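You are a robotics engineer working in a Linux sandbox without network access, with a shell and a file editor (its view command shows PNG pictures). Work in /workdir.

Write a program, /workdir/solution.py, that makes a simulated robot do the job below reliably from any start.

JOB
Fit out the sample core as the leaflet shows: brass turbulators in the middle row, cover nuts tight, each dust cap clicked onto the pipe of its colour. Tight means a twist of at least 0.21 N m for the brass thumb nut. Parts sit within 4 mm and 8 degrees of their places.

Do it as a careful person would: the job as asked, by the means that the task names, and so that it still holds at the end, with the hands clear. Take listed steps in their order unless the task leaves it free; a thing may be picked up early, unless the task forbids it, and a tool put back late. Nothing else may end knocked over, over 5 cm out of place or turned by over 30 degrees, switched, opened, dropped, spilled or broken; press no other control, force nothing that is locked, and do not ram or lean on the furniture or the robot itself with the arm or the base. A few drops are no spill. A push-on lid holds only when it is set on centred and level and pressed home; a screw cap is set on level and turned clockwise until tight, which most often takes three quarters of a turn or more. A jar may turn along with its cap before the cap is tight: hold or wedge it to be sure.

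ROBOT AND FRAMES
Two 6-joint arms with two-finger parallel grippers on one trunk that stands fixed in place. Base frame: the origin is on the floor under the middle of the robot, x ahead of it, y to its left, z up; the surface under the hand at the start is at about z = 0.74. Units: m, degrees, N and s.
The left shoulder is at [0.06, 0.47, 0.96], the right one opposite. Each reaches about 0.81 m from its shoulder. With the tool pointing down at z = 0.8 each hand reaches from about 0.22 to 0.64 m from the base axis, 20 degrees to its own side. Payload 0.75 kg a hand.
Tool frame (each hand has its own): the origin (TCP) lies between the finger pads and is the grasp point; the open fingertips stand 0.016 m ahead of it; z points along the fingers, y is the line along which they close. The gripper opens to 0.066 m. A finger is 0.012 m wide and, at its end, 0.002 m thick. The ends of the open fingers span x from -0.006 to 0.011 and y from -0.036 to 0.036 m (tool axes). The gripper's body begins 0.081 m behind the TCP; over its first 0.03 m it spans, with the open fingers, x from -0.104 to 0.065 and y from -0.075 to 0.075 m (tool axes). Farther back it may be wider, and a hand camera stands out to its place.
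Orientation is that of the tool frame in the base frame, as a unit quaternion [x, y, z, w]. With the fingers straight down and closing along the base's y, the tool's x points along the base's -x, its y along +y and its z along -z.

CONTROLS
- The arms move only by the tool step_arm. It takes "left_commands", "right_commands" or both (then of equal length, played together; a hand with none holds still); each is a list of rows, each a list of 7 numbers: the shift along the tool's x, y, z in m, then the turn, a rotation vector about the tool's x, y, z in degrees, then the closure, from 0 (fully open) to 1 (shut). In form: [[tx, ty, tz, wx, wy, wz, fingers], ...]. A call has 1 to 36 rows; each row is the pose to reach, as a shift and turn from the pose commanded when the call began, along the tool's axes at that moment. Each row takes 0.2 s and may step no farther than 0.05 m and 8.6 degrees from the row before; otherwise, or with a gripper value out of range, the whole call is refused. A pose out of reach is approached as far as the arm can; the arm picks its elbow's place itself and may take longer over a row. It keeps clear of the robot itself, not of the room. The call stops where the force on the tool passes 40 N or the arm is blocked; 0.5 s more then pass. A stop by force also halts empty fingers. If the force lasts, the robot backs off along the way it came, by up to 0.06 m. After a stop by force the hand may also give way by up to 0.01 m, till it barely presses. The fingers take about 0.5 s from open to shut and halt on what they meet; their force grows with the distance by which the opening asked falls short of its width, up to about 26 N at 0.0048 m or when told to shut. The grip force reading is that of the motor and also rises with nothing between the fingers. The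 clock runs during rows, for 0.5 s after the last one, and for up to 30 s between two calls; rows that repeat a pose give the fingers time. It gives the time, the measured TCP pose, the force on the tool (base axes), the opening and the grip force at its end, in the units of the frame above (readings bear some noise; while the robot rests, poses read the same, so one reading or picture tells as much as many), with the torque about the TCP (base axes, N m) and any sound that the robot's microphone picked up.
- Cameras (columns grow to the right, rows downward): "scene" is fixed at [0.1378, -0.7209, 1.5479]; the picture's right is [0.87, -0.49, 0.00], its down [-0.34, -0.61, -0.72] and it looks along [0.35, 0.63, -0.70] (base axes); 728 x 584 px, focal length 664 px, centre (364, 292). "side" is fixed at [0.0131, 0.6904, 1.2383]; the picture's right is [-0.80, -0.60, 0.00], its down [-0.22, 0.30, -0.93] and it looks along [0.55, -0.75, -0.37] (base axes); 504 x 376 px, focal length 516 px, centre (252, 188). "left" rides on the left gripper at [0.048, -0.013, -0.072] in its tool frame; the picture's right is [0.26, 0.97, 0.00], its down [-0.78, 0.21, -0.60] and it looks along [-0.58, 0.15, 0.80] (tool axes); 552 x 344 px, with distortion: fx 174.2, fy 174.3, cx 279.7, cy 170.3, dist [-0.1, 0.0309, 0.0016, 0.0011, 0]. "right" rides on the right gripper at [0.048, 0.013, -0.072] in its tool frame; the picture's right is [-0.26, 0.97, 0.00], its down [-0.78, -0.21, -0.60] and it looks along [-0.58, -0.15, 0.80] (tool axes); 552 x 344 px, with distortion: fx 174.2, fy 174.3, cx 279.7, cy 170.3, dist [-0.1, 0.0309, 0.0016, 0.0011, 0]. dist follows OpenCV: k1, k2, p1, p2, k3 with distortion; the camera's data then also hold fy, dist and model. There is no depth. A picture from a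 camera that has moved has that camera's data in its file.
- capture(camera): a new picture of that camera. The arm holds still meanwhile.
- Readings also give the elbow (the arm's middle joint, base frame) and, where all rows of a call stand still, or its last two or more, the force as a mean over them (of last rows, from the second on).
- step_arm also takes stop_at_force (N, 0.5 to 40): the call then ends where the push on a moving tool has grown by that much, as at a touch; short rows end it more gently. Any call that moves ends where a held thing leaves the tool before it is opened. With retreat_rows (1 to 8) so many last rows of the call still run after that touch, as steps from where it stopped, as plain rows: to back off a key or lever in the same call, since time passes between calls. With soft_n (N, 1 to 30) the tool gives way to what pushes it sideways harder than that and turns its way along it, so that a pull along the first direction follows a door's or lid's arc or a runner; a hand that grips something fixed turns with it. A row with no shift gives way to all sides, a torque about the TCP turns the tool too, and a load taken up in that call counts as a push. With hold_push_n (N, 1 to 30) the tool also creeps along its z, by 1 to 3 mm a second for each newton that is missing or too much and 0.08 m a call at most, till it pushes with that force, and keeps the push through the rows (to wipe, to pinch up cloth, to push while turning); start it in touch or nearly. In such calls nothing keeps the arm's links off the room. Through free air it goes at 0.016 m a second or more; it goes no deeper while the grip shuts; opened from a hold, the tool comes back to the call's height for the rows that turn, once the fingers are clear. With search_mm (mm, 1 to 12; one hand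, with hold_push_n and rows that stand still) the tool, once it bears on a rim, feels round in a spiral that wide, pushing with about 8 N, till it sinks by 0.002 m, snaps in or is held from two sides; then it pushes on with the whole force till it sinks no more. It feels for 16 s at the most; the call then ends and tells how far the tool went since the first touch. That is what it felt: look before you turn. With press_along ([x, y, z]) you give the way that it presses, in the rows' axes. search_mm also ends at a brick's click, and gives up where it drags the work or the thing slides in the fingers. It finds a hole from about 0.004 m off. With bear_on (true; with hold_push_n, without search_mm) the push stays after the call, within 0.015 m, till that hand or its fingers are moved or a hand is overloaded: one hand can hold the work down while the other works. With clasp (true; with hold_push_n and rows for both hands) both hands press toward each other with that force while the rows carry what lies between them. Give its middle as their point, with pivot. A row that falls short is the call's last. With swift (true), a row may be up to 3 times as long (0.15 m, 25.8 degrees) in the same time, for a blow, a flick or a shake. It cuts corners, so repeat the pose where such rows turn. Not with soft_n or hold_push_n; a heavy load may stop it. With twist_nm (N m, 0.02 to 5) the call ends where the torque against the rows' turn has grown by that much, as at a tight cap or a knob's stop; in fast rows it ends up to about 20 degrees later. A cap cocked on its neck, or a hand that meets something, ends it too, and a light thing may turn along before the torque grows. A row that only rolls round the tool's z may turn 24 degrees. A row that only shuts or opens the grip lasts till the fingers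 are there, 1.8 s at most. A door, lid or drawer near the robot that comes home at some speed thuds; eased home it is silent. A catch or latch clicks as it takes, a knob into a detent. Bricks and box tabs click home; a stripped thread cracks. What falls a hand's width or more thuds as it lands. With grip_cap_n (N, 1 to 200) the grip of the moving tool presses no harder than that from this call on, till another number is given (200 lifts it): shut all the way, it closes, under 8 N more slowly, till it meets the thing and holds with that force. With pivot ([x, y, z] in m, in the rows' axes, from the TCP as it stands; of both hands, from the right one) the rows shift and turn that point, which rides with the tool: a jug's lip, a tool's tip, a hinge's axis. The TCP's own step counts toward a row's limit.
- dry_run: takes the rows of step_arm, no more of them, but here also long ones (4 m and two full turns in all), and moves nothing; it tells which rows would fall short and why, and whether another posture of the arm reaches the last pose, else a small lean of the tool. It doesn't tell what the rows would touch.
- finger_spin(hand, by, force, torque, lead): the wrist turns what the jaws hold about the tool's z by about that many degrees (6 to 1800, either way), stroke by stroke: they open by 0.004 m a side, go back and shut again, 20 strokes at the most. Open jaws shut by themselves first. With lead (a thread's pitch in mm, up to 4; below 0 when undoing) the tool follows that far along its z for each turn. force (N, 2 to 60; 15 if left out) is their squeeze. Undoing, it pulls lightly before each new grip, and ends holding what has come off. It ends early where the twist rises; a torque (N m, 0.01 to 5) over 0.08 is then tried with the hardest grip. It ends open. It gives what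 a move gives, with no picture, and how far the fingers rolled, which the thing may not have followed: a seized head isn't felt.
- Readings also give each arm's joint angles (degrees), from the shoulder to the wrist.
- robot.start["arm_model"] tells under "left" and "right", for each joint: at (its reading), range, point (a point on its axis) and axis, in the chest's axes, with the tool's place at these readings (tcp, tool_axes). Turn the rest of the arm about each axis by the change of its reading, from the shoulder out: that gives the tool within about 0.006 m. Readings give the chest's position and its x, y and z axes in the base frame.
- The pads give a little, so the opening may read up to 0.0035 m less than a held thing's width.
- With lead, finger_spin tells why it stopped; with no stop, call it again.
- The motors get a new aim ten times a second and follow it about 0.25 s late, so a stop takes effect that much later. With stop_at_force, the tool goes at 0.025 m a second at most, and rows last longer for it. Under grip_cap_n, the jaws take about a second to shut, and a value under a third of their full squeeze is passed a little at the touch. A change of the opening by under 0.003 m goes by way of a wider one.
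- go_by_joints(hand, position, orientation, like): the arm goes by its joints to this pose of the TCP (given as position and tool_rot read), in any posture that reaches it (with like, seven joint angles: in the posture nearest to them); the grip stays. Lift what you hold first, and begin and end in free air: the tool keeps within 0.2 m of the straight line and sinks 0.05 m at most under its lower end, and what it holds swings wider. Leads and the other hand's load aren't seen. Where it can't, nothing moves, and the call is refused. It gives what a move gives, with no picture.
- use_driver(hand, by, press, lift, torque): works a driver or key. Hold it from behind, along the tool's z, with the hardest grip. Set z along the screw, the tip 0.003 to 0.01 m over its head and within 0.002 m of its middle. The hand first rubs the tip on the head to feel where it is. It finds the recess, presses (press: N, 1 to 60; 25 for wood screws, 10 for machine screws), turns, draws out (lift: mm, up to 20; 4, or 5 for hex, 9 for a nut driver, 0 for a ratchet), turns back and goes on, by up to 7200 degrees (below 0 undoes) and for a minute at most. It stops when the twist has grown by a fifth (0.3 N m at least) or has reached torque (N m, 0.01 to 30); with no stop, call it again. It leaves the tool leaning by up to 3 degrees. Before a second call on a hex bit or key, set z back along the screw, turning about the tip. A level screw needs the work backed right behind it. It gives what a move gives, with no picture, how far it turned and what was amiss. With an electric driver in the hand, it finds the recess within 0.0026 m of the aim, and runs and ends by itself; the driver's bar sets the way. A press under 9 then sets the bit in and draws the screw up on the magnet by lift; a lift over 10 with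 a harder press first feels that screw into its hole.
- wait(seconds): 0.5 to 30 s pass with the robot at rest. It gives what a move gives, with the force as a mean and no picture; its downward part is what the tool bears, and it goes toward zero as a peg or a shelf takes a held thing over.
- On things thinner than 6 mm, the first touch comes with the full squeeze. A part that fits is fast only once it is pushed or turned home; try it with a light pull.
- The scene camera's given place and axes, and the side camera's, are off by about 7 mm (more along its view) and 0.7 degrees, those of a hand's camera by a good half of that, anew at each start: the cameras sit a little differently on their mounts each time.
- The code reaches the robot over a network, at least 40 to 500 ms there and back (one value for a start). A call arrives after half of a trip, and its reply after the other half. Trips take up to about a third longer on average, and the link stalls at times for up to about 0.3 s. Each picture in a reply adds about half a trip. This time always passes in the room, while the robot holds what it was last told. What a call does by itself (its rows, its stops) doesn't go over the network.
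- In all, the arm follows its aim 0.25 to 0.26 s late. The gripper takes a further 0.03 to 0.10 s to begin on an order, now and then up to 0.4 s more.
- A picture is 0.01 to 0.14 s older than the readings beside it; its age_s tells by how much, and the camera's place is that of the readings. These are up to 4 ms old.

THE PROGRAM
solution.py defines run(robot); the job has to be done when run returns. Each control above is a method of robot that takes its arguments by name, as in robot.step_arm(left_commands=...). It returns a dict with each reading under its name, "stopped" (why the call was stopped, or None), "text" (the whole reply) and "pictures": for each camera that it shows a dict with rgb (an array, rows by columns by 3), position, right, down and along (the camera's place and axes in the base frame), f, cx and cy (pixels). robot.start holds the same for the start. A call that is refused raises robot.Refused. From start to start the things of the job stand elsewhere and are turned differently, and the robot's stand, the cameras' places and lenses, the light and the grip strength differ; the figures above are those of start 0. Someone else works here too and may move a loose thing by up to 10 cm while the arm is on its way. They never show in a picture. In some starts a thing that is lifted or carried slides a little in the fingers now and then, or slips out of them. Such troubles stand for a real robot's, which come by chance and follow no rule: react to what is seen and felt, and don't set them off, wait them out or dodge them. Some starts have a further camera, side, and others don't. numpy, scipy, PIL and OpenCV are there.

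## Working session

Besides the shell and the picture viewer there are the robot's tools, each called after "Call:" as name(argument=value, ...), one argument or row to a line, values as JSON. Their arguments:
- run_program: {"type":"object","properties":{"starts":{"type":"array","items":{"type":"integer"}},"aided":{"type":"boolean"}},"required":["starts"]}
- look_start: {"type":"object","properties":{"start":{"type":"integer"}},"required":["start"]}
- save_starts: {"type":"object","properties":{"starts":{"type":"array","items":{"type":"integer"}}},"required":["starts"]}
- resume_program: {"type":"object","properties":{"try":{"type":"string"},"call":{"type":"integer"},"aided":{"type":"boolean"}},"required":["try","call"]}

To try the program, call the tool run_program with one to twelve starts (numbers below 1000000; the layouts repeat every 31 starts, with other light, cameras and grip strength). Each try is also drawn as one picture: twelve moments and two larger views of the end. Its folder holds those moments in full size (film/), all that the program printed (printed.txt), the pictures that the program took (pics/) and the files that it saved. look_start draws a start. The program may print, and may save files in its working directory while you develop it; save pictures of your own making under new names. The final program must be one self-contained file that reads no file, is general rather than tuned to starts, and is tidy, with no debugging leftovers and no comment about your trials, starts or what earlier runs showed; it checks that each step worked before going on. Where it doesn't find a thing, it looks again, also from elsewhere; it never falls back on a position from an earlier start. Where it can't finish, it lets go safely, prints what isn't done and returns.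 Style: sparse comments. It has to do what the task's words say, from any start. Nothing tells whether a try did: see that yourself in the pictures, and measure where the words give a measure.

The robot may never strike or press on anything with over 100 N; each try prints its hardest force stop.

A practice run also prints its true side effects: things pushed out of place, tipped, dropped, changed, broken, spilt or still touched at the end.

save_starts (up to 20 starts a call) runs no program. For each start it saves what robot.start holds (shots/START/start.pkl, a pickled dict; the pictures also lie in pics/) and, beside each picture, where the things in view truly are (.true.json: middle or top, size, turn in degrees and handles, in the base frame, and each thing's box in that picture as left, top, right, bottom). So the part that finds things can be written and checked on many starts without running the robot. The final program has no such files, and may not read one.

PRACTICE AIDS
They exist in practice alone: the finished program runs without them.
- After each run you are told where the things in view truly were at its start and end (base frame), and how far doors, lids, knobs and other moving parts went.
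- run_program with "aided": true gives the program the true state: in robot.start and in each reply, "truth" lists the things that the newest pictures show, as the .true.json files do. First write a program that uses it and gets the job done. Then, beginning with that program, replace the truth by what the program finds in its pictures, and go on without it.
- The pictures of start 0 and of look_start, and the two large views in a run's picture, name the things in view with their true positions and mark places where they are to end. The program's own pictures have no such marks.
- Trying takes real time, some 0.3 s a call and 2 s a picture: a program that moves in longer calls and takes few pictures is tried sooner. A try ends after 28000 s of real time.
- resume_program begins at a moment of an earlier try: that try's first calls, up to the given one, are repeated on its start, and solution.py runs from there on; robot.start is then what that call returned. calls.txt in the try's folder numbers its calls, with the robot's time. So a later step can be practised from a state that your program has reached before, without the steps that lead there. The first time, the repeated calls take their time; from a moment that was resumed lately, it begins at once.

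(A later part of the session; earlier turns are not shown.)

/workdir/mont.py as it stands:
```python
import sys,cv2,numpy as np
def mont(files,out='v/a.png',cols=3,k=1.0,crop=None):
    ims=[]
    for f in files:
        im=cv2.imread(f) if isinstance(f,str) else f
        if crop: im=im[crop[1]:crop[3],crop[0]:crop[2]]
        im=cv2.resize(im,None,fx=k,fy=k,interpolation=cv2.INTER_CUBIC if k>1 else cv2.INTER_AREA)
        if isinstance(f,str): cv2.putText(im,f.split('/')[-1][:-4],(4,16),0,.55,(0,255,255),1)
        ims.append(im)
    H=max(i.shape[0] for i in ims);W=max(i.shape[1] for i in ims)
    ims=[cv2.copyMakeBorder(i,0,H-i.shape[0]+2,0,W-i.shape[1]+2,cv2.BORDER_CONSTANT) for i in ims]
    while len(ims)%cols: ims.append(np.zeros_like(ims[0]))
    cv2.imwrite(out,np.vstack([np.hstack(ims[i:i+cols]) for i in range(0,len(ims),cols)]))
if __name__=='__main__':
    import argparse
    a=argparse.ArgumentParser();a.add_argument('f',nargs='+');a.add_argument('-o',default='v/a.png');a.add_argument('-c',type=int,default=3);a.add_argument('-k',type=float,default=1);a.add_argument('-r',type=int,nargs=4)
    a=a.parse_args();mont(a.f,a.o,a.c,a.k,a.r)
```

```bash
cd /workdir; cat src/d_arm.py
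```

```text
# ---------------------------------------------------------------- arms

WRIST = 0.2
STRETCH = 0.593
OPEN = 0.066
LIFTABLE = 1.33
FRESH, FELT, KEPT = range(3)


class Chain:
    """An arm's kinematics."""

    def __init__(self, model, chest):
        self.used = [i for i, axis in enumerate(model["axis"]) if norm(axis) > 0.5]
        self.at = np.radians(model["at"])[self.used]
        self.limits = np.radians(model["range"])[self.used]
        self.axes = unit(np.array(model["axis"])[self.used])
        self.points = np.array(model["point"])[self.used] + chest
        self.tcp = frame(chest + model["tcp"], squared_up(np.transpose(model["tool_axes"])))
        self.shoulder = self.points[1]

    def forward(self, q):
        T, axes, points = np.eye(4), [], []
        for axis, point, turn in zip(self.axes, self.points, q - self.at):
            axes.append(T[:3, :3] @ axis)
            points.append(put(T, point))
            R = rot(axis * turn)
            T = T @ frame(point - R @ point, R)
        return T @ self.tcp, np.array(axes), np.array(points)

    def misfit(self, T, q):
        now, axes, points = self.forward(q)
        return (np.r_[T[:3, 3] - now[:3, 3], rotvec(T[:3, :3] @ now[:3, :3].T)],
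                np.vstack([np.cross(axes, now[:3, 3] - points).T, axes.T]))

    def inverse(self, T, q):
        for _ in range(60):
            miss, J = self.misfit(T, q)
            if np.abs(miss).max() < 1e-6:
                return q
            step = np.linalg.solve(J.T @ J + 1e-7 * np.eye(6), J.T @ miss)
            q = q + step * min(1.0, 0.25 / np.abs(step).max())
        raise Trouble("a pose is out of reach")

    def toward(self, T, q, ease=0.1):
        """The next joint angles on a path; a nearly straight wrist gives up some turn rather than spin."""
        weight, rolls, start = sigmas(30, 1) ** 2, np.array([0, 0, 0, 1, 0, 1]), q
        for _ in range(30):
            miss, J = self.misfit(T, q)
            hold = rolls * max(0.0, ease - 0.4 * min(abs(q[4]), abs(start[4]))) ** 2 + 1e-7
            step = np.linalg.solve(J.T * weight @ J + np.diag(hold), J.T * weight @ miss + hold * (start - q))
            q = q + step * min(1.0, 0.25 / max(np.abs(step).max(), 1e-9))
            if np.abs(step).max() < 1e-6:
                break
        if norm(miss[:3]) > 2 * MM:
            raise Trouble("a pose is out of reach")
        return q

    def carry(self, q, wrist):
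        """Brings the wrist to a point by the three great joints."""
        q = q.copy()
        for _ in range(12):
            now, axes, points = self.forward(q)
            at = put(now, -WRIST * Z)
            if norm(wrist - at) < 1e-5:
                break
            step = np.linalg.solve(np.cross(axes[:3], at - points[:3]).T, wrist - at)
            q[:3] += step * min(1.0, 0.3 / np.abs(step).max())
        return q

    def posture(self, T):
        """The joint angles for a pose, with the elbow up and the forearm rolled least."""
        to, home = (put(P, -WRIST * Z) - self.shoulder for P in (T, self.tcp))
        if norm(to) > STRETCH + 0.009:
            raise Trouble("a pose is out of reach")
        q = self.at.copy()
        q[0] += wrap(np.arctan2(to[1], to[0]) - np.arctan2(home[1], home[0])) * self.axes[0, 2]
        q = self.carry(q, self.shoulder + to)
        q[3:] = 0, 0.7, 0
        q = wrap(self.inverse(T, q))
        return wrap(q * (1, 1, 1, 1, -1, 1) + np.array([0, 0, 0, np.pi, 0, np.pi])) if abs(q[3]) > 125 * DEG else q


def steps_to(length, step):
    n = int(np.ceil(length / step)) if length > MM else 0
    return [length * (k + 1) / n for k in range(n)]


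def between(A, B, t):
    """A pose on the way from A to B; the wrist goes straight, so it stays within reach."""
    R = A[:3, :3] @ rot(t * rotvec(A[:3, :3].T @ B[:3, :3]))
    return frame((1 - t) * put(A, -WRIST * Z) + t * put(B, -WRIST * Z) + WRIST * R[:, 2], R)


def apart(A, B, shift, turn):
    """How many steps of this shift and turn lie between two poses."""
    d = untwist(inv(A) @ B)
    return max(norm(d[:3]) / shift, norm(d[3:]) / turn)


class Arm:
    """One arm, moved in true poses: the joints' offsets, their sag and their friction are made up for."""

    DEAD = np.array([0.012, 0.02, 0.025, 0.05, 0.05, 0.08]) * DEG

    def __init__(self, robot, side):
        self.robot, self.side = robot, side
        self.sign = 1 if side == "left" else -1
        self.chain = Chain(robot.start["arm_model"][side], np.round(robot.start["chest position"], 2))
        self.offset, self.way, self.extra = np.zeros((3, 6))
        self.closure = self.weight = 0.0
        self.cloud, self.load = hand_cloud(OPEN, self.sign)[0], np.zeros((0, 3))
        self.note(robot.wait(seconds=1.0))
        view = View(robot.capture(camera=side)["pictures"][side])
        self.mount = self.mount_read = inv(self.chain.forward(self.q)[0]) @ view.read
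        self.swing_to(self.q)

    def note(self, reply):
        self.reply = reply
        read = frame(reply[self.side + "_position"], Rotation.from_quat(reply[self.side + "_tool_rot"]).as_matrix())
        self.q = self.chain.inverse(read, np.radians(reply[self.side + "_joint angles"])[self.chain.used])
        self.opening = reply[self.side + "_opening"]
        self.force = np.array(reply[self.side + "_force"])

    @property
    def tool(self):
        return self.chain.forward(self.q + self.offset)[0]

    def bearing(self, p):
        d = p - self.chain.shoulder
        return np.arctan2(d[1], d[0])

    def stretch(self, T):
        return norm(put(T, -WRIST * Z) - self.chain.shoulder)

    def links(self, T):
        """The elbow and the wrist in a pose, from the shoulder."""
        wrist = put(T, -WRIST * Z) - self.chain.shoulder
        up = np.arcsin(wrist[2] / norm(wrist)) + np.arccos(min(norm(wrist) / 0.606, 1))
        return 0.303 * (np.cos(up) * unit(wrist * (X + Y)) + np.sin(up) * Z), wrist

    def strain(self, T):
        """How awkward a pose is for the arm: stretched, cramped, or with the wrist nearly straight."""
        elbow, wrist = self.links(T)
        bend = np.degrees(np.arccos(unit(wrist - elbow) @ T[:3, 2]))
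        excess = (norm(wrist) - 0.55) / 0.02, (0.28 - norm(wrist)) / 0.04, (24 - bend) / 6, (bend - 85) / 10
        return float(np.sum(np.maximum(excess, 0) ** 2)) if norm(wrist) < STRETCH else np.inf

    def burden(self, T, weight=None):
        """The moment on the shoulder in kg m. Not far past LIFTABLE it holds the arm but cannot raise it."""
        reaches = [norm(p[:2]) for p in (*self.links(T), T[:3, 3] - self.chain.shoulder)]
        return np.dot(reaches, (1.14, 1.18, 0.48 + (self.weight if weight is None else weight)))

    def hoisted(self, T, height):
        """A pose raised by the elbow alone."""
        elbow, wrist = self.links(T)
        out = np.sqrt(norm(wrist - elbow) ** 2 - ((wrist - elbow)[2] + height) ** 2) - norm((wrist - elbow)[:2])
        return shifted(T, height * Z + out * unit(wrist * (X + Y)))

    def crowding(self, T, opening, blocks):
        """How close the hand comes to things in a pose."""
        P, room = hand_cloud(round(opening, 3), self.sign)
        share = (gaps(put(T, P), blocks) / room).min()
        return np.inf if share < 0.3 else 9 * max(1 - share, 0) ** 2

    def look(self):
        view = View(self.robot.capture(camera=self.side)["pictures"][self.side])
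        view.q = self.q = self.chain.inverse(view.read @ inv(self.mount_read), self.q)
        view.pose = self.tool @ self.mount
        for side in (-1, 1):
            for hull in FINGER_HULLS:
                view.hide(put(inv(self.mount), filled(finger_points(self.opening, side, hull))))
        return view

    def joints(self, poses, start=None, ease=0.1):
        path = [self.q if start is None else start]
        for T in poses:
            q = self.chain.toward(T, path[-1] + self.offset, ease) - self.offset
            if np.any(np.abs(q - self.chain.limits.mean(1)) > np.ptp(self.chain.limits, axis=1) / 2 - 2 * DEG):
                raise Trouble("a joint would pass its limit")
            path.append(q)
        return path[1:]

    def swing_to(self, aim):
        """Goes by the joints; this also makes the motors' aim known again."""
        T, like = self.chain.forward(aim)[0], np.zeros(7)
        like[self.chain.used] = np.degrees(aim)
        self.note(self.robot.go_by_joints(hand=self.side, position=T[:3, 3].tolist(), like=like.tolist(),
                                          orientation=Rotation.from_matrix(T[:3, :3]).as_quat().tolist()))
        self.aim = aim

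    def send(self, aims, closure=None, **options):
        """Plays the motors' aims, with more rows wherever a step is too long."""
        self.closure = self.closure if closure is None else float(np.clip(closure, 0, 1))
        steps, last = [], self.aim
        for aim in aims:
            n = 1 + int(apart(self.chain.forward(last)[0], self.chain.forward(aim)[0], 0.044, 7.8 * DEG))
            steps += [last + (aim - last) * (k + 1) / n for k in range(n)]
            last = aim
        for first in range(0, len(steps), 36):
            poses, back = [self.chain.forward(q)[0] for q in steps[first:first + 36]], inv(self.chain.forward(self.aim)[0])
            rows = [(untwist(back @ T) / sigmas(1, DEG)).tolist() + [self.closure] for T in poses]
            self.note(self.robot.step_arm(**{self.side + "_commands": rows}, **options))
            if self.reply["stopped"]:
                self.aim = self.q
                break
            self.aim = self.chain.inverse(poses[-1], self.q)
        return self.reply

    def lag(self, q):
        """How far each motor trails its aim by the weight it bears, and by friction against the way it turns."""
        T = self.chain.forward(q)[0]
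        out, load = norm(self.links(T)[1][:2]), self.weight * norm((T[:3, 3] - self.chain.shoulder)[:2])
        return (np.array([0, 0.26 - 3.69 * out - 2.4 * load, -0.35 - 1.2 * load, 0, -0.3 - load, 0]) * DEG,
                np.array([0.13, 0.22 + 1.65 * out + 0.6 * load, 0.25, 0.08, 0.08, 0.08]) * DEG)

    def follow(self, path, closure=None, hold=2, lag=FRESH, **options):
        """Goes through the joint angles; each motor is aimed ahead by its lag: as reckoned, as felt now, or as before."""
        if lag != KEPT:
            sag, band = self.lag(self.q)
            self.extra = (self.aim - self.q - sag - self.way * band) * (lag == FELT)
        at, aim, aims = self.q, self.aim, []
        for last, goal in zip([self.q] + path, path):
            brisk = max(0.7, 14 * (1.47 - self.burden(self.chain.forward(last)[0]))) * DEG
            n = 1 + int(max(last[1] - goal[1], 0) / brisk)
            for q in np.linspace(last, goal, n + 1)[1:]:
                moves = np.abs(q - at) > self.DEAD
                self.way = np.where(moves, np.sign(q - at), self.way)
                sag, band = self.lag(q)
                aim = np.where(moves, q + sag + self.extra + self.way * band, aim)
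                at = np.where(moves, q, at)
                aims.append(aim)
        return self.send(aims + [aim] * hold, closure, **options)

    def go(self, *goals, pace=0.035, **options):
        """Goes straight by way of the goals."""
        poses, last = [], self.tool
        for goal in goals:
            n = 1 + int(apart(last, goal, pace, min(7.5 * DEG, pace / 0.2)))
            poses += [between(last, goal, (k + 1) / n) for k in range(n)]
            last = goal
        return self.follow(self.joints(poses), **options)

    def creep(self, shift, pace=0.006, hold=1, **options):
        """Shifts the tool a little, with the motors' lag taken as it is now."""
        return self.go(shifted(self.tool, shift), pace=pace, hold=hold, lag=FELT, **options)

    def settle(self, point, target, heights, within=0.5 * MM, tries=3):
        """Lowers a point of the tool onto the vertical through a target, step by step."""
        for height in heights:
            self.creep((target + height * Z - put(self.tool, point)) * (0.75, 0.75, 0.85))
        for _ in range(tries):
            miss = target + heights[-1] * Z - put(self.tool, point)
            if norm(miss[:2]) < within and miss[2] > -1.5 * MM:
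                break
            self.creep(0.75 * np.r_[miss[:2], min(miss[2], -0.4 * MM)])
        return put(self.tool, point) - target

    def dock(self, goal, points, heights, within=0.5 * MM, tries=4):
        """Lowers the tool toward a pose, step by step, until these points of it lie over their places."""
        for n, height in enumerate(list(heights) + [heights[-1]] * tries):
            miss = put(goal, points) + height * Z - put(self.tool, points)
            rise = miss[:, 2].mean()
            if n >= len(heights) and np.linalg.norm(miss[:, :2], axis=1).max() < within and rise > -1.5 * MM:
                break
            step = between(self.tool, shifted(goal, (height - max(rise + 0.4 * MM, 0)) * Z), 0.8)
            if self.weight and self.burden(step) > LIFTABLE:
                step = shifted(step, min(0.0, 0.55 * (self.joints([step])[0] - self.q)[1]) * Z)
            self.go(step, pace=0.006, hold=1, lag=FELT)
        return put(self.tool, points) - put(goal, points)

    def lowest(self, T):
        return put(T, np.vstack([self.cloud, self.load]))[:, 2].min()

    def travel(self, goal, floor, opening=None):
        """Rises, crosses by the joints with the hand and its load above a floor, and sinks to the goal."""
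        closure = None if opening is None else 1 - opening / OPEN
        here, last = self.tool, self.chain.posture(goal) - self.offset
        rise = self.joints([shifted(here, h * Z) for h in steps_to(floor - self.lowest(here), 0.03)], None, 0.25)
        sink = self.joints([shifted(goal, h * Z) for h in steps_to(floor - self.lowest(goal), 0.025)], last, 0.25)
        start, (end, *sink) = (rise or [self.q])[-1], sink[::-1] + [last]
        n = 1 + int(max(np.abs((end - start) / np.radians([5, 6, 8, 12, 8, 12]))))
        cross = []
        for q in np.linspace(start, end, n + 1)[1:] + self.offset:
            T = self.chain.forward(q)[0]
            cross.append(self.chain.carry(q, put(T, -WRIST * Z) + max(0.0, floor - self.lowest(T)) * Z) - self.offset)
        if rise and closure is not None:
            self.follow(rise, hold=0)
            rise = []
        self.follow(rise + cross + sink, closure)
        if self.reply["stopped"]:
            raise Trouble("the %s arm was stopped on its way" % self.side)

    def grip(self, opening, rows=2, **options):
        return self.send([self.aim] * rows, 1 - opening / OPEN, **options)


class Survey:
    """Finds the core's place, the joints' offsets and the cameras' mounts from sightings of core and fingers."""

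    def __init__(self, arms):
        self.arms = arms
        self.core = None
        self.sightings = []
        self.mounts = {arm: np.zeros(6) for arm in arms}

    def add(self, arm, q, fit):
        """A sighting of the core, or of the fingers where q is None."""
        weight = np.linalg.inv(0.3 * fit.cov + np.diag(sigmas(0.25 * MM, 0.1 * DEG) ** 2))
        self.sightings.append((arm, q, fit.T, weight))
        for _ in range(3 if len(self.sightings) < 30 else 1):
            self.improve()

    def improve(self):
        sigma = np.r_[1, 1, 1.5 * MM, 1, np.tile(np.r_[np.array([1.5, 1, 1, 3, 3, 4]) * DEG,
                                                         2.5 * MM, 2.5 * MM, 4.5 * MM, [0.4 * DEG] * 3], 2)]
        state = np.concatenate([[0, 0, 0 if self.core is None else self.core[2, 3] - SHEET, 0]]
                               + [np.r_[arm.offset, self.mounts[arm]] for arm in self.arms])
        H, g = np.diag(sigma ** -2.0), -state / sigma ** 2
        for arm, q, seen, weight in self.sightings:
            J, at = np.zeros((6, len(state))), 4 + 12 * self.arms.index(arm)
            T = inv(arm.mount)
            if q is not None:
                tool, axes, points = arm.chain.forward(q + arm.offset)
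                T = T @ inv(tool) @ self.core
                back = self.core[:3, :3].T
                J[:3, :3], J[5, 3] = back, 1
                J[:, at:at + 6] = -np.vstack([back @ np.cross(axes, self.core[:3, 3] - points).T, back @ axes.T])
            back = T[:3, :3].T
            J[:3, at + 6:at + 9] = J[3:, at + 9:at + 12] = -back
            J[:3, at + 9:at + 12] = -back @ np.cross(np.eye(3), T[:3, 3]).T
            miss = untwist(inv(seen) @ T)
            trust = 1 / (1 + miss @ weight @ miss / 50) if len(self.sightings) > 14 else 1
            H += trust * J.T @ weight @ J
            g -= trust * J.T @ weight @ miss
        step = np.linalg.solve(H, g)
        if self.core is not None:
            self.core = flat(self.core[:3, 3] + step[:3], yaw_of(self.core) + step[3])
        for arm, d in zip(self.arms, step[4:].reshape(-1, 12)):
            arm.offset = arm.offset + d[:6]
            self.mounts[arm] = self.mounts[arm] + d[6:]
            arm.mount = arm.mount_read @ twist(self.mounts[arm])
```

```bash
cd /workdir; cat src/e_bench.py src/g_plates.py; cat x12.py x14.py x11.py
```

```text
# ---------------------------------------------------------------- finding things

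def viewpoint(point, distance, azimuth, lean, roll=0.0):
    """The tool's pose that shows a point in the clear part of the hand camera's picture."""
    R = leaning(azimuth, lean) @ rot(Z * roll)
    return frame(point - R @ (np.array([0.048, 0, -0.072]) + distance * unit(np.array([-0.17, 0, 1]))), R)


class Bench:
    """Both arms, and what their cameras have found."""

    def __init__(self, robot):
        self.robot = robot
        self.left, self.right = self.arms = [Arm(robot, "left"), Arm(robot, "right")]
        self.survey = Survey(self.arms)
        self.rack = self.busy = None
        self.lying, self.standing = [], []

    @property
    def core(self):
        return self.survey.core

    def park(self, arm):
        azimuth = -arm.sign * 12 * DEG
        home = frame(arm.chain.shoulder + 0.33 * heading(azimuth) + 0.03 * Z, leaning(azimuth, 10 * DEG))
        arm.travel(home, SHEET + 0.06)

    def call_on(self, arm):
        """Gives the bench to one arm; the other stands back."""
        for other in self.arms:
            if other is not arm and self.busy in (other, None):
                self.park(other)
        self.busy = arm

    def regard(self, arm, point, distance, swing=0.0, lean=30 * DEG, roll=0.0):
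        """Takes a picture of a point, leaning farther where the arm is too short."""
        self.call_on(arm)
        while True:
            goal = viewpoint(point, distance, arm.bearing(point) + swing, lean, roll)
            if arm.stretch(goal) < STRETCH - 0.01:
                break
            lean, distance = min(lean + 2 * DEG, 50 * DEG), distance + 4 * MM
        goal = shifted(goal, max(0.0, SHEET + STUD + 0.012 - arm.lowest(goal)) * Z)
        arm.travel(goal, SHEET + STUD + 0.012)
        return arm.look()

    def sight_fingers(self, arm, view):
        view.hidden, hidden = np.zeros_like(view.hidden), view.hidden
        model, T = fingers_model(arm.opening), inv(arm.mount_read)
        doubt = np.r_[3 * MM, 3 * MM, 4 * MM, [0.4 * DEG] * 3]
        fit = refine(view, model, search(view, model, T, np.diag(doubt), 1.2 * MM), 3 * doubt, prior=T)
        view.hidden = hidden
        if fit.share > 0.8:
            self.survey.add(arm, None, fit)
        return fit.share > 0.8

    def sight_core(self, arm, view, places=None, swing=0.0):
        fits = []
        for place in places or [self.core]:
            T = inv(view.pose) @ place
            if swing:
                T = search(view, core_model, T, spread(T, sigmas(swing / 8, DEG), swing), 3 * MM)
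            fits.append(refine(view, core_model, T, sigmas(0.02, 10 * DEG), (4, 2.5, 1.5) if swing else (2.5, 1.5)))
        fit = max(fits, key=lambda f: f.count)
        if fit.count < 110 or fit.share < 0.6:
            return False
        if self.core is None:
            place = view.pose @ fit.T
            self.survey.core = flat([*place[:2, 3], SHEET], yaw_of(place))
        self.survey.add(arm, view.q, fit)
        view.pose = arm.chain.forward(view.q + arm.offset)[0] @ arm.mount
        return True

    def calibrate(self, arm):
        ahead = np.array([0.56, 0.0, SHEET])
        for distance, shift, swing in ((0.28, 0, 0), (0.34, 0.12, 15), (0.34, -0.12, -15), (0.42, 0, 0)):
            centre = ahead + shift * Y if self.core is None else self.core[:3, 3]
            view = self.regard(arm, centre, distance, swing * DEG, 33 * DEG)
            self.sight_fingers(arm, view)
            places = scan(view, core_model, centre, (0.16, 0.2), np.arange(-24, 25, 4) * DEG, keep=3)
            if self.sight_core(arm, view, places, 3 * DEG):
                break
        else:
            raise Trouble("the core is not in sight")
        seen = 0
        for n, (distance, swing, lean, roll) in enumerate((
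                (0.2, 0, 38, 0), (0.21, 32, 28, 0), (0.24, 30, 42, -28), (0.33, 0, 45, 30), (0.26, -10, 15, -25),
                (0.21, -32, 28, 0), (0.22, -30, 44, 25), (0.18, 0, 30, 0))):
            view = self.regard(arm, self.core[:3, 3], distance, swing * DEG, lean * DEG, roll * DEG)
            if n % 3 == 0:
                self.sight_fingers(arm, view)
            seen += self.sight_core(arm, view, swing=(2 if n < 4 else 0.7) * DEG)
        if seen < 5:
            raise Trouble("the %s arm could not be calibrated" % arm.side)

    def fixed_blocks(self):
        core = self.core
        blocks = [block(core, HALF_SHEET, 0)]
        blocks += [block(core @ frame(stud), (0, 0), STUD, 4 * MM) for stud in STUDS]
        blocks += [block(core @ frame(pipe), (0, 0), 0, 9 * MM) for pipe in PIPES]
        blocks += [block(core @ frame((0.16 + d) * X + 0.04 * Y), (0.06, 0.14), 1.85 * d) for d in (0.015, 0.04, 0.07)]
        return blocks + self.standing + ([] if self.rack is None else [block(self.rack, HALF_RACK, 0)])

    def all_blocks(self, but=None):
        return self.fixed_blocks() + [block(frame(p), (0, 0), 0, kind.radius) for kind, p in self.lying if p is not but]

    def spot_rounds(self, view, centre, half):
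        """Notes the nuts and caps that a picture shows on the table."""
        for kind in (THUMB_NUT, RED_CAP, BLUE_CAP):
            for spot in spots(view, kind.hue, np.r_[centre[:2], TABLE + 8 * MM], half):
                p = kind.sight(view, spot) if gaps(spot[None] + 0.03 * Z, self.fixed_blocks())[0] > 0 else None
                if p is not None:
                    self.lying = [(k, q) for k, q in self.lying if norm(q - p) > 0.02 and (k is not kind or k is THUMB_NUT)]
                    self.lying.append((kind, p))

    def find_rounds(self, wanted):
        """Looks over the table until all the wanted nuts and caps are known."""
        for arm, x, y in ((self.right, -0.15, -0.06), (self.right, -0.1, -0.24), (self.left, -0.15, 0.08),
                          (self.right, -0.26, -0.2), (self.left, -0.26, 0), (self.right, 0.02, -0.2),
                          (self.left, 0, 0.18), (self.right, -0.1, -0.4), (self.left, -0.2, 0.25)):
            known = [kind for kind, _ in self.lying]
            if all(known.count(kind) >= wanted.count(kind) for kind in wanted):
                return True
            centre = np.r_[put(self.core, [x, y, 0])[:2], TABLE]
            self.spot_rounds(self.regard(arm, centre, 0.27, lean=14 * DEG), centre, (0.22, 0.26))
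        return False

    def find_rack(self):
        arm, guess = self.left, np.array([0.49, 0.24, SHEET])
        for shift, distance in ((0, 0.26), (0.07 * Y, 0.3), (-0.07 * X, 0.3), (0.07 * X, 0.34)):
            view = self.regard(arm, guess + shift, distance, 10 * DEG, 28 * DEG)
            places = scan(view, rack_model, guess, (0.17, 0.18), np.arange(-56, 57, 4) * DEG, keep=3)
            fits = [refine(view, rack_model, inv(view.pose) @ T, sigmas(4 * MM, 2 * DEG) * (1, 1, 0.3, 0.1, 0.1, 1))
                    for T in places]
            fit = max(fits, key=lambda f: f.count)
            if fit.count > 130 and fit.share > 0.6:
                self.rack = levelled(view.pose @ fit.T)
                view = self.face_rack()
                if view:
                    return view
        raise Trouble("the rack is not in sight")

    def face_rack(self):
        """Looks at the tabs' faces, and makes sure of the rack's place."""
        swing = np.clip(yaw_of(self.rack) - self.left.bearing(self.rack[:3, 3]), -35 * DEG, 35 * DEG)
        view = self.regard(self.left, self.rack[:3, 3], 0.21, swing, 38 * DEG)
        fit = refine(view, rack_model, inv(view.pose) @ self.rack, sigmas(2 * MM, DEG) * (1, 1, 1, 0.1, 0.1, 1))
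        if fit.count > 160 and fit.share > 0.62:
            self.rack = levelled(view.pose @ fit.T)
            return view


# ---------------------------------------------------------------- gasket and cover

LYING = np.array([1, 1, 0.3, 0.1, 0.1, 1])


def tip_grip(point, azimuth, lean, depth):
    """The tool's pose with the pads over a point and the fingertips this far below it."""
    return flat(point - (depth + TIP_GAP) * Z, azimuth) @ tab_grip(lean)


class Plate:
    """A part that goes over the two studs; its frame is in its top face, with the holes on y."""

    def __init__(self, bench):
        self.bench, self.arm = bench, bench.right
        self.T = self.held = None
        self.holes = np.array(STUDS) - self.thick * Z
        self.underside = np.array([(x, y, -self.thick) for x in np.linspace(-0.061, 0.061, 9)
                                   for y in np.linspace(-0.1, 0.1, 15)])

    def fit_lying(self, view, places, doubt=4 * MM):
        fits = [refine(view, self.model, inv(view.pose) @ T, sigmas(doubt, 2 * DEG) * LYING) for T in places]
        fit = max(fits, key=lambda f: f.count)
        return levelled(view.pose @ fit.T) if fit.count > 90 and fit.share > 0.68 else None

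    def find(self):
        guess = put(self.bench.core, self.near) * (X + Y) + self.rest * Z if self.T is None else self.T[:3, 3]
        for shift, distance in ((0, 0.26), (-0.08 * Y, 0.3), (0.08 * Y, 0.3), (-0.08 * X, 0.33), (0.08 * X, 0.33)):
            view = self.bench.regard(self.arm, guess + shift, distance)
            T = self.fit_lying(view, scan(view, self.model, guess, (0.2, 0.2), np.arange(-90, 90, 4) * DEG, keep=3))
            if T is not None:
                self.T = flat([*T[:2, 3], self.rest], wrap(yaw_of(T), np.pi))
                return
        raise Trouble("the %s is not in sight" % self.name)

    def drawn_in(self, T):
        """The shift toward the shoulder after which the arm can raise the part."""
        inward = -heading(self.arm.bearing(T[:3, 3]))
        return next(s * inward for s in np.arange(0, 0.4, 0.01)
                    if self.arm.burden(shifted(T, s * inward), self.weight) < LIFTABLE or not self.weight)

    def plan(self):
        arm, place = self.arm, self.bench.core @ frame(self.seat * Z)
        options = [(np.inf, None)]
        for cost, grip in self.grips():
            T = self.T @ grip
            cost += arm.strain(T) + arm.strain(shifted(place @ grip, (STUD + 0.012) * Z))
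            if cost < np.inf:
                near = shifted(T, self.drawn_in(T))
                cost += arm.strain(near) + 0.3 * arm.strain(shifted(near, 0.1 * Z)) + apart(T, near, 0.05, 1)
                options.append((cost, grip))
        cost, grip = min(options, key=lambda option: option[0])
        if cost == np.inf:
            raise Trouble("the %s is out of reach" % self.name)
        return grip

    def draw_in(self):
        """Slides the held part nearer, along a free lane; to get there, the elbow lifts it aside."""
        arm, blocks, lanes = self.arm, self.bench.all_blocks(), []
        shift = self.drawn_in(arm.tool)
        for turn in np.arange(0, -45, -3) * DEG:
            swing = flat(arm.chain.shoulder, turn) @ frame(-arm.chain.shoulder)
            swept = [put(swing @ shifted(self.T, t * shift), self.underside) for t in np.linspace(0 if turn else 0.3, 1, 6)]
            lanes.append((min(gaps(np.vstack(swept) + 9 * MM * Z, blocks).min(), 7 * MM) + 0.002 * turn, turn, swing))
        _, turn, swing = max(lanes, key=lambda lane: lane[0])
        down = arm.tool
        if turn:
            arm.weight, up = self.weight, arm.hoisted(down, 0.028)
            arm.go(up, pace=0.006)
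            arm.follow([arm.q - t * np.eye(6)[0] for t in steps_to(-turn, 2 * DEG)], lag=KEPT)
            arm.weight = 0.0
            arm.go(swing @ down, pace=0.005)
        arm.go(swing @ shifted(down, shift), pace=0.008)

    def pick(self):
        arm = self.arm
        for _ in range(4):
            self.find()
            grip = self.plan()
            arm.travel(shifted(self.T @ grip, 0.05 * Z), FLOOR, self.width + 0.016)
            T = self.fit_lying(arm.look(), [self.T], 2 * MM)
            if T is None:
                continue
            self.T = T
            arm.dock(T @ grip, [PINCH], np.array([30, 16, 6, 0]) * MM, 0.8 * MM, 2)
            arm.grip(0, rows=5)
            self.held = inv(arm.tool) @ T
            if norm(self.drawn_in(arm.tool)):
                self.draw_in()
            arm.load, arm.weight = put(self.held, self.underside), self.weight
            arm.go(shifted(arm.tool, 0.05 * Z), pace=0.01)
            return
        raise Trouble("the %s could not be picked up" % self.name)

    def in_hand(self):
        """Makes sure how the part lies in the fingers."""
        arm = self.arm
        fit = refine(arm.look(), self.held_model, inv(arm.mount) @ self.held, sigmas(2 * MM, 2 * DEG), (6, 4, 3, 2, 1.5))
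        self.held = arm.mount @ fit.T

    def depth(self):
        """How far the higher of the two holes has come down its stud."""
        return STUD - put(inv(self.bench.core) @ self.arm.tool @ self.held, self.holes)[:, 2].max()

    def at_depth(self, depth, wobble=np.eye(4)):
        return self.bench.core @ frame((STUD + self.thick - depth) * Z) @ wobble @ inv(self.held)

    def thread(self):
        """Lowers the part over the studs, circling a little wherever it sticks."""
        arm = self.arm
        for heights, within in (((13, 9), 1.0), ((6, 4, 2), 0.5)):
            self.in_hand()
            arm.dock(self.at_depth(0), put(self.held, self.holes), np.array(heights) * MM, within * MM, 2)
        for depth in self.depths:
            arm.go(self.at_depth(depth), pace=0.004, lag=KEPT)
            for radius in (2 * MM, 3.5 * MM, 5 * MM, None):
                self.in_hand()
                if self.depth() > depth - 5.5 * MM:
                    break
                if radius is None:
                    return False
                turns = np.linspace(0, 4 * np.pi, 17)
                arm.go(*[self.at_depth(depth, flat(size * heading(a), 4 * size * np.sin(1.5 * a)))
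                         for a, size in zip(turns, radius * np.sin(turns / 4) ** 2)], pace=0.004, lag=KEPT)
        return True

    def fit(self):
        arm = self.arm
        self.pick()
        self.in_hand()
        over = self.at_depth(-0.02)
        arm.travel(shifted(over, 0.01 * Z - 0.2 * Y - 0.03 * X), over[2, 3] - arm.tool[2, 3] + arm.lowest(arm.tool))
        arm.go(shifted(over, -2 * MM * heading(arm.bearing(over[:3, 3]))), pace=0.025)
        if not self.thread():
            raise Trouble("the %s does not go over the studs" % self.name)
        arm.load, arm.weight = arm.load[:0], 0.0
        arm.grip(self.width + 0.008, rows=3)
        arm.go(shifted(arm.tool, 0.05 * Z), pace=0.012)


class Gasket(Plate):
    name, near, rest, weight = "gasket", np.array([-0.09, -0.28, 0]), TABLE + STAND + GASKET, 0.0
    thick = seat = GASKET
    width = HALF_SHEET[1] - HALF_WINDOW[1]
    model = held_model = staticmethod(gasket_model)
    depths = np.array([10, 22]) * MM

    def grips(self):
        for along in np.array([0, -12, -24, -36]) * MM:
            for lean in np.arange(0, 53, 3) * DEG:
                yield ((along / 0.03) ** 2 + (lean / (40 * DEG)) ** 2,
                       tip_grip(np.array([along, self.width / 2 - HALF_SHEET[1], 0]), 0, lean, 7 * MM))

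    def fit(self):
        super().fit()
        self.bench.standing.append(block(self.T, (0.069, 0.057), -GASKET))


class Cover(Plate):
    name, near, rest, weight = "cover", np.array([0.12, -0.28, 0]), TABLE + COVER, 0.45
    thick, seat = COVER, GASKET + COVER
    width = 2 * NOZZLE_RADIUS
    model = staticmethod(cover_model)
    held_model = staticmethod(functools.partial(cover_model, hue=ANY))
    depths = np.array([10, 24, 37]) * MM

    def grips(self):
        for azimuth in np.arange(-10, 81, 5) * DEG:
            for lean in np.arange(15, 59, 3) * DEG:
                yield (lean / (40 * DEG)) ** 2, tip_grip(5 * MM * heading(azimuth) * np.sin(lean), azimuth, lean, -5 * MM)
_ih=Plate.in_hand
def ih(s):
    held=s.held;_ih(s);h=s.held;a=s.arm;_LOG[-1].update(held=h,name=s.name)
    W=inv(s.bench.core)@a.tool@h
    PR('INHAND',s.name,untwist(inv(held)@h)/sigmas(MM,DEG),_FT[-1].count,'%.2f'%_FT[-1].share,'holes',(put(W,s.holes)-STUDS-STUD*Z).ravel()*1e3,'op %.1f'%(a.opening*1e3));return h
Plate.in_hand=ih
_FT=[];_refine=refine
def refine(*a,**k):
    f=_refine(*a,**k);_FT.append(f);return f
_pl=Plate.plan
def pl(s):
    g=_pl(s);PR('PLAN',s.name,untwist(s.T)/sigmas(MM,DEG),g[:3,3]*1e3,'lean %.0f az %.0f'%(np.degrees(np.arccos(-g[2,2])),np.degrees(np.arctan2(-g[0,1],g[1,1]))),'draw',s.drawn_in(s.T@g));return g
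Plate.plan=pl
def body(robot):
    B=Bench(robot);L,R=B.arms
    B.calibrate(R)
    PR('core',untwist(B.core)/sigmas(MM,DEG))
    PR(B.find_rounds([THUMB_NUT,THUMB_NUT,RED_CAP]),[(k.name,p*1e3) for k,p in B.lying])
    for P in(Gasket,Cover):
        P(B).fit();B.regard(R,B.core[:3,3],.22)
    B.park(R)
run=_wrap(body)
_mv=Turbulators.move
def mv(s,arm,a,b,plan):
    H=s.slots+s.tubes;PR('MOVE',arm.side,H.index(a),H.index(b)-12,a.metal,'%.1f'%plan[0],np.array(plan[1:])/DEG,'skew %.0f'%(wrap(plan[2]-a.yaw,np.pi)/DEG));_mv(s,arm,a,b,plan)
Turbulators.move=mv
_ih=Turbulators.in_hand
def ih(s,arm,held,d):
    h=_ih(s,arm,held,d);PR('INHAND',None if h is None else (put(inv(held)@h,-BLADE*Z)+BLADE*Z)*1e3,'%.2f'%_CL[-1],'op %.1f'%(arm.opening*1e3));_LOG[-1].update(held=held);return h
Turbulators.in_hand=ih
_CL=[];_match=match
def match(*a):
    r=_match(*a);_CL.append(r[1]);return r
_rt=Turbulators.read_tab
def rt(s,v,h,a):
    n=len(_CL);r=_rt(s,v,h,a);PR('TAB',s.tubes.index(h),r,'%.2f'%max(_CL[n:]),'off %.1f'%(wrap(h.yaw-s.along,np.pi)/DEG));return r
Turbulators.read_tab=rt
def body(robot):
    B=Bench(robot);L,R=B.arms
    B.calibrate(R);B.calibrate(L)
    PR('core',untwist(B.core)/sigmas(MM,DEG))
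    T=Turbulators(B);PR('rack',untwist(B.rack)/sigmas(MM,DEG),[h.metal for h in T.slots])
    try: T.run()
    finally:
        B.busy.look();robot.capture(camera='scene')
    for d,sw,le in((.2,0,25),(.2,35,35)): B.regard(L,B.core[:3,3],d,sw*DEG,le*DEG)
    B.park(L)
run=_wrap(body)
```

```bash
cd /workdir; cat src/f_turb.py; cat dev.py; cat t36.py
```

```text
# ---------------------------------------------------------------- turbulators

PINCH = np.array([2 * MM, 0, 14 * MM])
TIP_GAP = 3.5 * MM
LEVER, PLAY = 10 * MM, 1.2 * MM
FLOOR = SHEET + STUD + 0.014


class Hole:
    """A hole of the rack or the core, and the turbulator that hangs in it."""

    def __init__(self, p, metal=None, yaw=0.0):
        self.p, self.metal, self.yaw = p, metal, yaw

    def block(self):
        return block(flat(self.p, self.yaw), (HALF_TAB - 2 * MM, 0), TAB, 3 * MM)


@functools.cache
def tab_grip(lean):
    """The tool's pose on a tab that lies along x, in the frame of its hole."""
    R = leaning(0, lean)
    P = hand_cloud(0.0, 1)[0]
    low = (P[P[:, 2] > 0] @ R.T)[:, 2].min()
    return frame(-(R @ PINCH) * (X + Y) + (TIP_GAP - low) * Z, R)


def straddle(skew):
    """The opening that clears a tab which lies askew between the fingers."""
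    return 14 * MM + 18 * MM * np.tan(abs(skew))


class Turbulators:
    def __init__(self, bench):
        self.bench = bench
        view = bench.find_rack()
        self.slots = [Hole(put(bench.rack, slot), yaw=yaw_of(bench.rack) - 90 * DEG) for slot in SLOTS]
        self.tubes = [Hole(put(bench.core, tube)) for tube in TUBES]
        self.along = yaw_of(bench.core) + 90 * DEG
        self.read_rack(view)

    def read_rack(self, view):
        rack = self.bench.rack
        wood = tone(view, put(rack, [(x, y, 0) for x in np.linspace(-0.085, 0.085, 12) for y in (-0.063, 0.063)]))
        face = np.array([(0, y, z) for y in np.linspace(-8, 8, 5) for z in (7, 9, 11)]) * MM
        for hole, slot in zip(self.slots, SLOTS):
            seen = tone(view, put(rack, slot + face))
            if seen is not None:
                light, yellow = (seen - wood)[[LIGHT, YELLOW]]
                hole.metal = "brass" if yellow > 0.17 else "steel" if max(abs(light), -2 * yellow) > 0.2 else None

    def blocks(self, near, but=None):
        return self.bench.fixed_blocks() + [hole.block() for hole in self.slots + self.tubes
                                            if hole.metal and hole is not but and norm(hole.p - near) < 0.19]

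    def best_azimuth(self, arm, hole, lean, blocks, cost_of, opening_of):
        """The best way to face a hole with a given lean, and its cost."""
        options = []
        for azimuth in arm.bearing(hole.p) + np.arange(-110, 111, 5) * DEG:
            T = flat(hole.p, azimuth) @ tab_grip(lean)
            cost = cost_of(azimuth) + ((azimuth - arm.bearing(hole.p)) / (70 * DEG)) ** 2
            options.append((cost + max(arm.strain(T), arm.strain(shifted(T, 0.12 * Z))), azimuth, T))
        best = (np.inf, None)
        for cost, azimuth, T in sorted(options, key=lambda option: option[0]):
            if cost >= best[0]:
                break
            cost += arm.crowding(T, opening_of(azimuth), blocks)
            best = min(best, (cost, azimuth), key=lambda option: option[0])
        return best

    def plan(self, arm, source, target, along=None):
        """Cost, lean and the two azimuths for moving a turbulator; its tab may be wanted along a heading."""
        def skew(azimuth):
            return wrap(azimuth - source.yaw, np.pi)

        def pick_cost(azimuth):
            return (skew(azimuth) / (22 * DEG)) ** 2 if abs(skew(azimuth)) < 42 * DEG else np.inf

        def place_cost(azimuth):
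            if along is None:
                return (wrap(azimuth - self.along, np.pi) / (80 * DEG)) ** 2
            return (wrap(azimuth - along, np.pi) / (35 * DEG)) ** 2

        plans = []
        around_source, around_target = self.blocks(source.p), self.blocks(target.p, source)
        for lean in np.arange(16, 59, 3) * DEG:
            second, place = self.best_azimuth(arm, target, lean, around_target, place_cost, lambda _: 10 * MM)
            if second < np.inf:
                first, pick = self.best_azimuth(arm, source, lean, around_source, pick_cost, lambda a: straddle(skew(a)))
                plans.append((first + second + (lean / (50 * DEG)) ** 2, lean, pick, place))
        return min(plans, key=lambda plan: plan[0], default=(np.inf,))

    def pick(self, arm, hole, lean, azimuth):
        """Draws a turbulator from its hole and gives its pose in the tool's frame."""
        goal = flat(hole.p, azimuth) @ tab_grip(lean)
        arm.travel(shifted(goal, 0.024 * Z), FLOOR, straddle(wrap(azimuth - hole.yaw, np.pi)))
        arm.settle(put(inv(goal), hole.p), hole.p, np.array([17, 11, 4, 0]) * MM, 0.8 * MM, 2)
        arm.grip(0, rows=5)
        held = inv(arm.tool) @ flat(hole.p, azimuth)
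        held = frame(held[:3, 3] * (X + Z), rot(Y * np.arctan2(held[0, 2], held[2, 2])))
        arm.load = put(held, [-BLADE * Z])
        arm.creep((BLADE + 0.012) * Z, pace=0.012, hold=0)
        hole.metal, hole.yaw = None, azimuth
        return held

    def in_hand(self, arm, held, doubt):
        """Where the blade hangs now; None if the hand is empty."""
        view = arm.look()
        for sigma in (doubt, 3 * doubt):
            T, clear = match(view, blade_model, inv(arm.mount) @ held @ frame(-3 * MM * Z),
                             np.array([1.2 * sigma, 0.4, 4, 0.3, sigma, 0.5]) * sigmas(MM, DEG), 0.7 * MM, int(300 * sigma))
            if clear > 0.56:
                return arm.mount @ T

    def insert(self, arm, hole, held, azimuth):
        """Lowers the held turbulator into a hole and lets go."""
        arm.travel(shifted(flat(hole.p, azimuth) @ inv(held), (BLADE + 0.018) * Z), FLOOR)
        for attempt in range(4):
            seen = self.in_hand(arm, held, 1 + 2 * min(attempt, 1))
            if seen is None:
                raise Trouble("a turbulator is lost")
            held, tip = seen, put(seen, -BLADE * Z)
            if tilt_of(arm.tool @ held) > 3 * DEG:
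                arm.travel(shifted(flat(hole.p, azimuth) @ inv(held), (BLADE + 0.018) * Z), SHEET + 0.01)
            arm.settle(tip, hole.p, np.array([10, 5]) * MM, 1.0 * MM, 2)
            for depth in (12 * MM, 32 * MM, 54 * MM, BLADE - MM):
                arm.creep(hole.p - depth * Z - put(arm.tool, tip), pace=0.008)
                sunk = hole.p[2] - put(arm.tool, tip)[2]
                if arm.reply["stopped"] or sunk < depth - 6 * MM:
                    break
            if sunk > 24 * MM:
                arm.grip(10 * MM, rows=3)
                arm.load = arm.load[:0]
                return arm.go(shifted(arm.tool, 0.03 * Z), pace=0.012, hold=0)
            arm.go(shifted(arm.tool, (sunk + 0.018) * Z), pace=0.012)
        raise Trouble("a turbulator does not go in")

    def read_tab(self, view, hole, around):
        """Measures how the tab in a hole is turned; False if none is seen."""
        yaws = hole.yaw + np.arange(-around, around + 1, 18) * DEG
        T, clear = max((match(view, tab_model, inv(view.pose) @ flat(hole.p, yaw),
                              np.array([1, 1, 0.5, 0.5, 0.5, 8]) * sigmas(MM, DEG), 0.8 * MM, 100) for yaw in yaws),
                       key=lambda found: found[1])
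        if clear > 0.56:
            hole.yaw = yaw_of(view.pose @ T)
        return clear > 0.56

    def nudge(self, arm, hole, off):
        """Pushes the tab's nearer end round with the shut fingertips until it lies along its row."""
        blocks, options = self.blocks(hole.p, hole), []
        for lean in np.arange(20, 59, 6) * DEG:
            cost, azimuth = self.best_azimuth(arm, Hole(hole.p + 8 * MM * (np.sign(off) * Y - X)), lean, blocks,
                                              lambda a: (a / (60 * DEG)) ** 2, lambda _: 6 * MM)
            options.append((cost + (lean / (40 * DEG)) ** 2, lean, azimuth))
        cost, lean, azimuth = min(options, key=lambda option: option[0])
        if cost == np.inf:
            return
        upright = flat(0, azimuth) @ tab_grip(lean)
        tips = put(upright, hand_cloud(0.0, arm.sign)[0])
        tips = tips[(tips[:, 2] < TAB) & (np.linalg.norm(tips, axis=1) < 0.04)]

        def touching(angle, gap):
            end = np.sign(off) * heading(self.along + angle)
            push = np.sign(off) * np.cross(end, Z)
            reach = (tips[tips @ end + LEVER < HALF_TAB] @ push).max()
            return shifted(upright, hole.p + LEVER * end - (reach + MM + gap) * push)

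        start, end = touching(off, 5 * MM), touching(0, -PLAY)
        arm.travel(shifted(start, 0.02 * Z), SHEET + TAB + 0.008 if arm.lowest(arm.tool) < FLOOR else FLOOR, 0.0)
        arm.settle(np.zeros(3), start[:3, 3], np.array([13, 6, 1]) * MM, 1.5 * MM, 1)
        arc = [touching(angle, 2 * MM - PLAY) for angle in np.linspace(off, 0, 2 + int(abs(off) / (15 * DEG)))]
        drift = inv(start) @ arm.tool
        arm.go(*[T @ frame(R=drift[:3, :3]) for T in arc], pace=0.004, hold=1, lag=FELT)
        for _ in range(4):
            miss = put(end, PINCH) - put(arm.tool, PINCH)
            if miss[0] < 0.35 * MM:
                break
            arm.creep(np.r_[0.8 * miss[:2], min(miss[2], 0)])
        arm.creep(-4 * MM * heading(azimuth / 2), hold=0)
        arm.go(shifted(arm.tool, 0.06 * Z), pace=0.02)
        hole.yaw = self.along

    def square(self, arm, hole):
        """Turns a tab along its row, and makes sure that it is there."""
        for _ in range(5):
            off = wrap(hole.yaw - self.along, np.pi)
            if abs(off) > 4.5 * DEG:
                self.nudge(arm, hole, off)
            else:
                arm.go(shifted(arm.tool, 0.03 * Z))
            view = arm.look()
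            if not (self.read_tab(view, hole, 18) or self.read_tab(view, hole, 90)):
                raise Trouble("no tab is seen in a tube")
            if abs(wrap(hole.yaw - self.along, np.pi)) <= 4.5 * DEG:
                return

    def move(self, arm, source, target, plan):
        _, lean, first, second = plan
        metal = source.metal
        self.bench.call_on(arm)
        held = self.pick(arm, source, lean, first)
        self.insert(arm, target, held, second)
        target.metal, target.yaw = metal, second

    def fill(self, row, metal):
        """Fills a row; what the left arm cannot reach it leaves in a nearer tube for the right one."""
        left, right = self.bench.arms
        far = [tube for tube in row if norm((tube.p - left.chain.shoulder)[:2]) > 0.745]
        for tube in far[::-1] + [tube for tube in row if tube not in far]:
            sources = [slot for slot in self.slots if slot.metal == metal]
            if not sources:
                raise Trouble("no %s turbulator is left" % metal)
            direct, source = min(((self.plan(left, slot, tube), slot) for slot in sources), key=lambda o: o[0][0])
            routes = [(direct[0], [(left, source, tube, direct)])]
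            for stop in self.tubes if direct[0] > 6 else []:
                if stop.metal or stop is tube or (stop not in row and (stop in self.tubes[4:7]) == (metal == "brass")):
                    continue
                first, source = min(((self.plan(left, slot, stop, right.bearing(stop.p)), slot) for slot in sources[-3:]),
                                    key=lambda o: o[0][0])
                if first[0] < np.inf:
                    second = self.plan(right, Hole(stop.p, metal, first[3]), tube)
                    routes.append((0.5 * (first[0] + second[0]) + (2 if stop in row else 5),
                                   [(left, source, stop, first), (right, stop, tube, second)]))
            cost, route = min(routes, key=lambda o: o[0])
            if cost == np.inf:
                raise Trouble("a tube is out of reach")
            for leg in route:
                self.move(*leg)
            self.square(route[-1][0], tube)

    def run(self):
        for row, metal in ((self.tubes[:4], "steel"), (self.tubes[4:7], "brass"), (self.tubes[7:], "steel")):
            self.fill(row, metal)
import pickle,json,glob,os,sys,time
import numpy as np,cv2
from mont import mont
np.set_printoptions(precision=2,suppress=True,linewidth=220)
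for _f in sorted(glob.glob('/workdir/src/[a-y]_*.py')): exec(compile(open(_f).read(),_f,'exec'))
def start(s): return pickle.load(open(f'/workdir/shots/{s}/start.pkl','rb'))
def truth(s):
    T={}
    for c in ('scene','side','left','right'):
        for t in json.load(open(f'/workdir/shots/{s}/pics/000_{c}.true.json'))['things']: T[(t['name'],tuple(t['centre']))]=t
    return list(T.values())
def draw(view,items,k=2,gamma=.8,crop=None):
    im=(255*(view.rgb[...,::-1]/255.)**gamma).astype(np.uint8)
    im=cv2.resize(im,None,fx=k,fy=k,interpolation=cv2.INTER_CUBIC)
    for model,T in items:
        e=edges_of(model,T);t,a,st,sh=find_edges(view,T,e,1.5);uv=view.project(put(T,e.P));m=np.abs(np.sum((t-uv)*a,1))
        for u,s,h,d in zip(uv,st,sh,m):
            if np.abs(u).max()<2000: cv2.circle(im,tuple(int(x*16) for x in (u+.5)*k-.5),14,(0,255,0) if s>.25 and d<.9 else (0,0,255) if h else (255,128,0),-1,cv2.LINE_AA,4)
    return im if crop is None else im[int(crop[1]*k):int(crop[3]*k),int(crop[0]*k):int(crop[2]*k)]
def runviews(run):
    L=pickle.load(open(f'/workdir/runs/{run}/log.pkl','rb'))
    fs=[f for f in sorted(glob.glob(f'/workdir/runs/{run}/pics/*.png'),key=lambda f:int(os.path.basename(f).split('_')[0])) if not os.path.basename(f).startswith('000') and f.endswith(('left.png','right.png'))]
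    V=[]
    for f,p in zip(fs[-len(L['pics']):],L['pics']):
        r=p['read'];v=View(dict(rgb=cv2.imread(f)[...,::-1],position=r[:3,3],right=r[:3,0],down=r[:3,1],along=r[:3,2],f=p['f'][0],fy=p['f'][1],cx=p['c'][0]+.5,cy=p['c'][1]+.5,dist=p['dist']))
        v.pose=p['pose'];v.file=f
        for k in('n','side','q','tool','mount','opening','truth'): setattr(v,k,p[k])
        v.log=p
        for side in(-1,1):
            for hull in FINGER_HULLS: v.hide(put(inv(v.mount),filled(finger_points(v.opening,side,hull))))
        V.append(v)
    return L,V
def zoom(v,p,half=40,k=6,gamma=.8,items=()):
    u=v.project(put(inv(v.pose),p));h=np.broadcast_to(half,2);x=int(np.clip(u[0]-h[0],0,v.size[0]-2*h[0]));y=int(np.clip(u[1]-h[1],0,v.size[1]-2*h[1]))
    return draw(v,items,k,gamma,(x,y,x+2*h[0],y+2*h[1]))
def posed(run):
    L,V=runviews(run);s=start(int(run.split('start')[1])%31)
    for v in V:
        ch=Chain(s['arm_model'][v.side],np.round(s['chest position'],2));a=L['arms'][v.side]
        v.tool=ch.forward(v.q+a['offset'])[0];v.mount=a['mount'];v.pose=v.tool@v.mount
    return L,V
def measure(make,th,sig,items,reaches=(4,3,2,1.5,1.5),slack=(.3*MM,.06*DEG)):
    """items: (view, place of the model in the room); th shared"""
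    th=np.array(th,float);th0=th.copy();n=len(th);T0=[inv(v.pose)@P for v,P in items];Ts=list(T0);sig=np.maximum(np.broadcast_to(sig,n),1e-8)
    for reach in reaches:
        H=np.diag(sig**-2.);g=-(th-th0)/sig**2;loc=[];al=[]
        for (v,_),T,P0 in zip(items,Ts,T0):
            eye=inv(T)[:3,3];e=make(th)(eye).done();t,a,st,sh=find_edges(v,T,e,reach)
            f=lambda P,T:np.sum((v.project(put(T,P))-t)*a,1)
            r=f(e.P,T);Jt=[]
            for d in np.eye(n)*1e-7:
                P=make(th+d)(eye).done().P;Jt.append((f(P,T)-r)/1e-7 if len(P)==len(r) else r*0)
            Jt=np.column_stack(Jt);Jp=np.column_stack([(f(e.P,twist(d)@T)-r)/1e-6 for d in np.eye(6)*1e-6])
            w=st/(1+(r/(.4*reach))**2)**2/.4**2;W=sigmas(*slack)**-2
            A=Jp.T@(Jp*w[:,None])+np.diag(W);B=Jp.T@(Jt*w[:,None]);gp=-Jp.T@(w*r)-W*untwist(T@inv(P0));Ai=np.linalg.inv(A)
            H=H+Jt.T@(Jt*w[:,None])-B.T@Ai@B;g=g-Jt.T@(w*r)-B.T@Ai@gp;loc.append((Ai,B,gp));al+=list(np.abs(r[st>.25]))
        d=np.linalg.solve(H,g);th=th+d;Ts=[twist(Ai@(gp-B@d))@T for T,(Ai,B,gp) in zip(Ts,loc)]
    return th,Ts,(round(np.median(al),2),len(al)),np.sqrt(np.diag(np.linalg.inv(H)))
def plan(v,T,half,step=.25*MM,gamma=.8):
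    li,seen,g=v.plan_view(inv(v.pose)@T,half,step)
    return np.ascontiguousarray((255*np.clip(li,0,1)**(gamma/2.2)).astype(np.uint8)[::-1,::-1,::-1])
from dev import *
out=[]
for run in sys.argv[1:]:
    L,V=runviews(run)
    for v in V:
        if 'held' in v.log:
            m={'gasket':Gasket,'cover':Cover}[v.log['name']].held_model
            im=draw(v,[(m,inv(v.mount)@v.log['held'])],1.2);cv2.putText(im,str(v.n),(4,16),0,.6,(0,255,255),2);out.append(im)
mont([out[i] for i in eval(os.environ.get('I','range(len(out))'))],cols=2)
```

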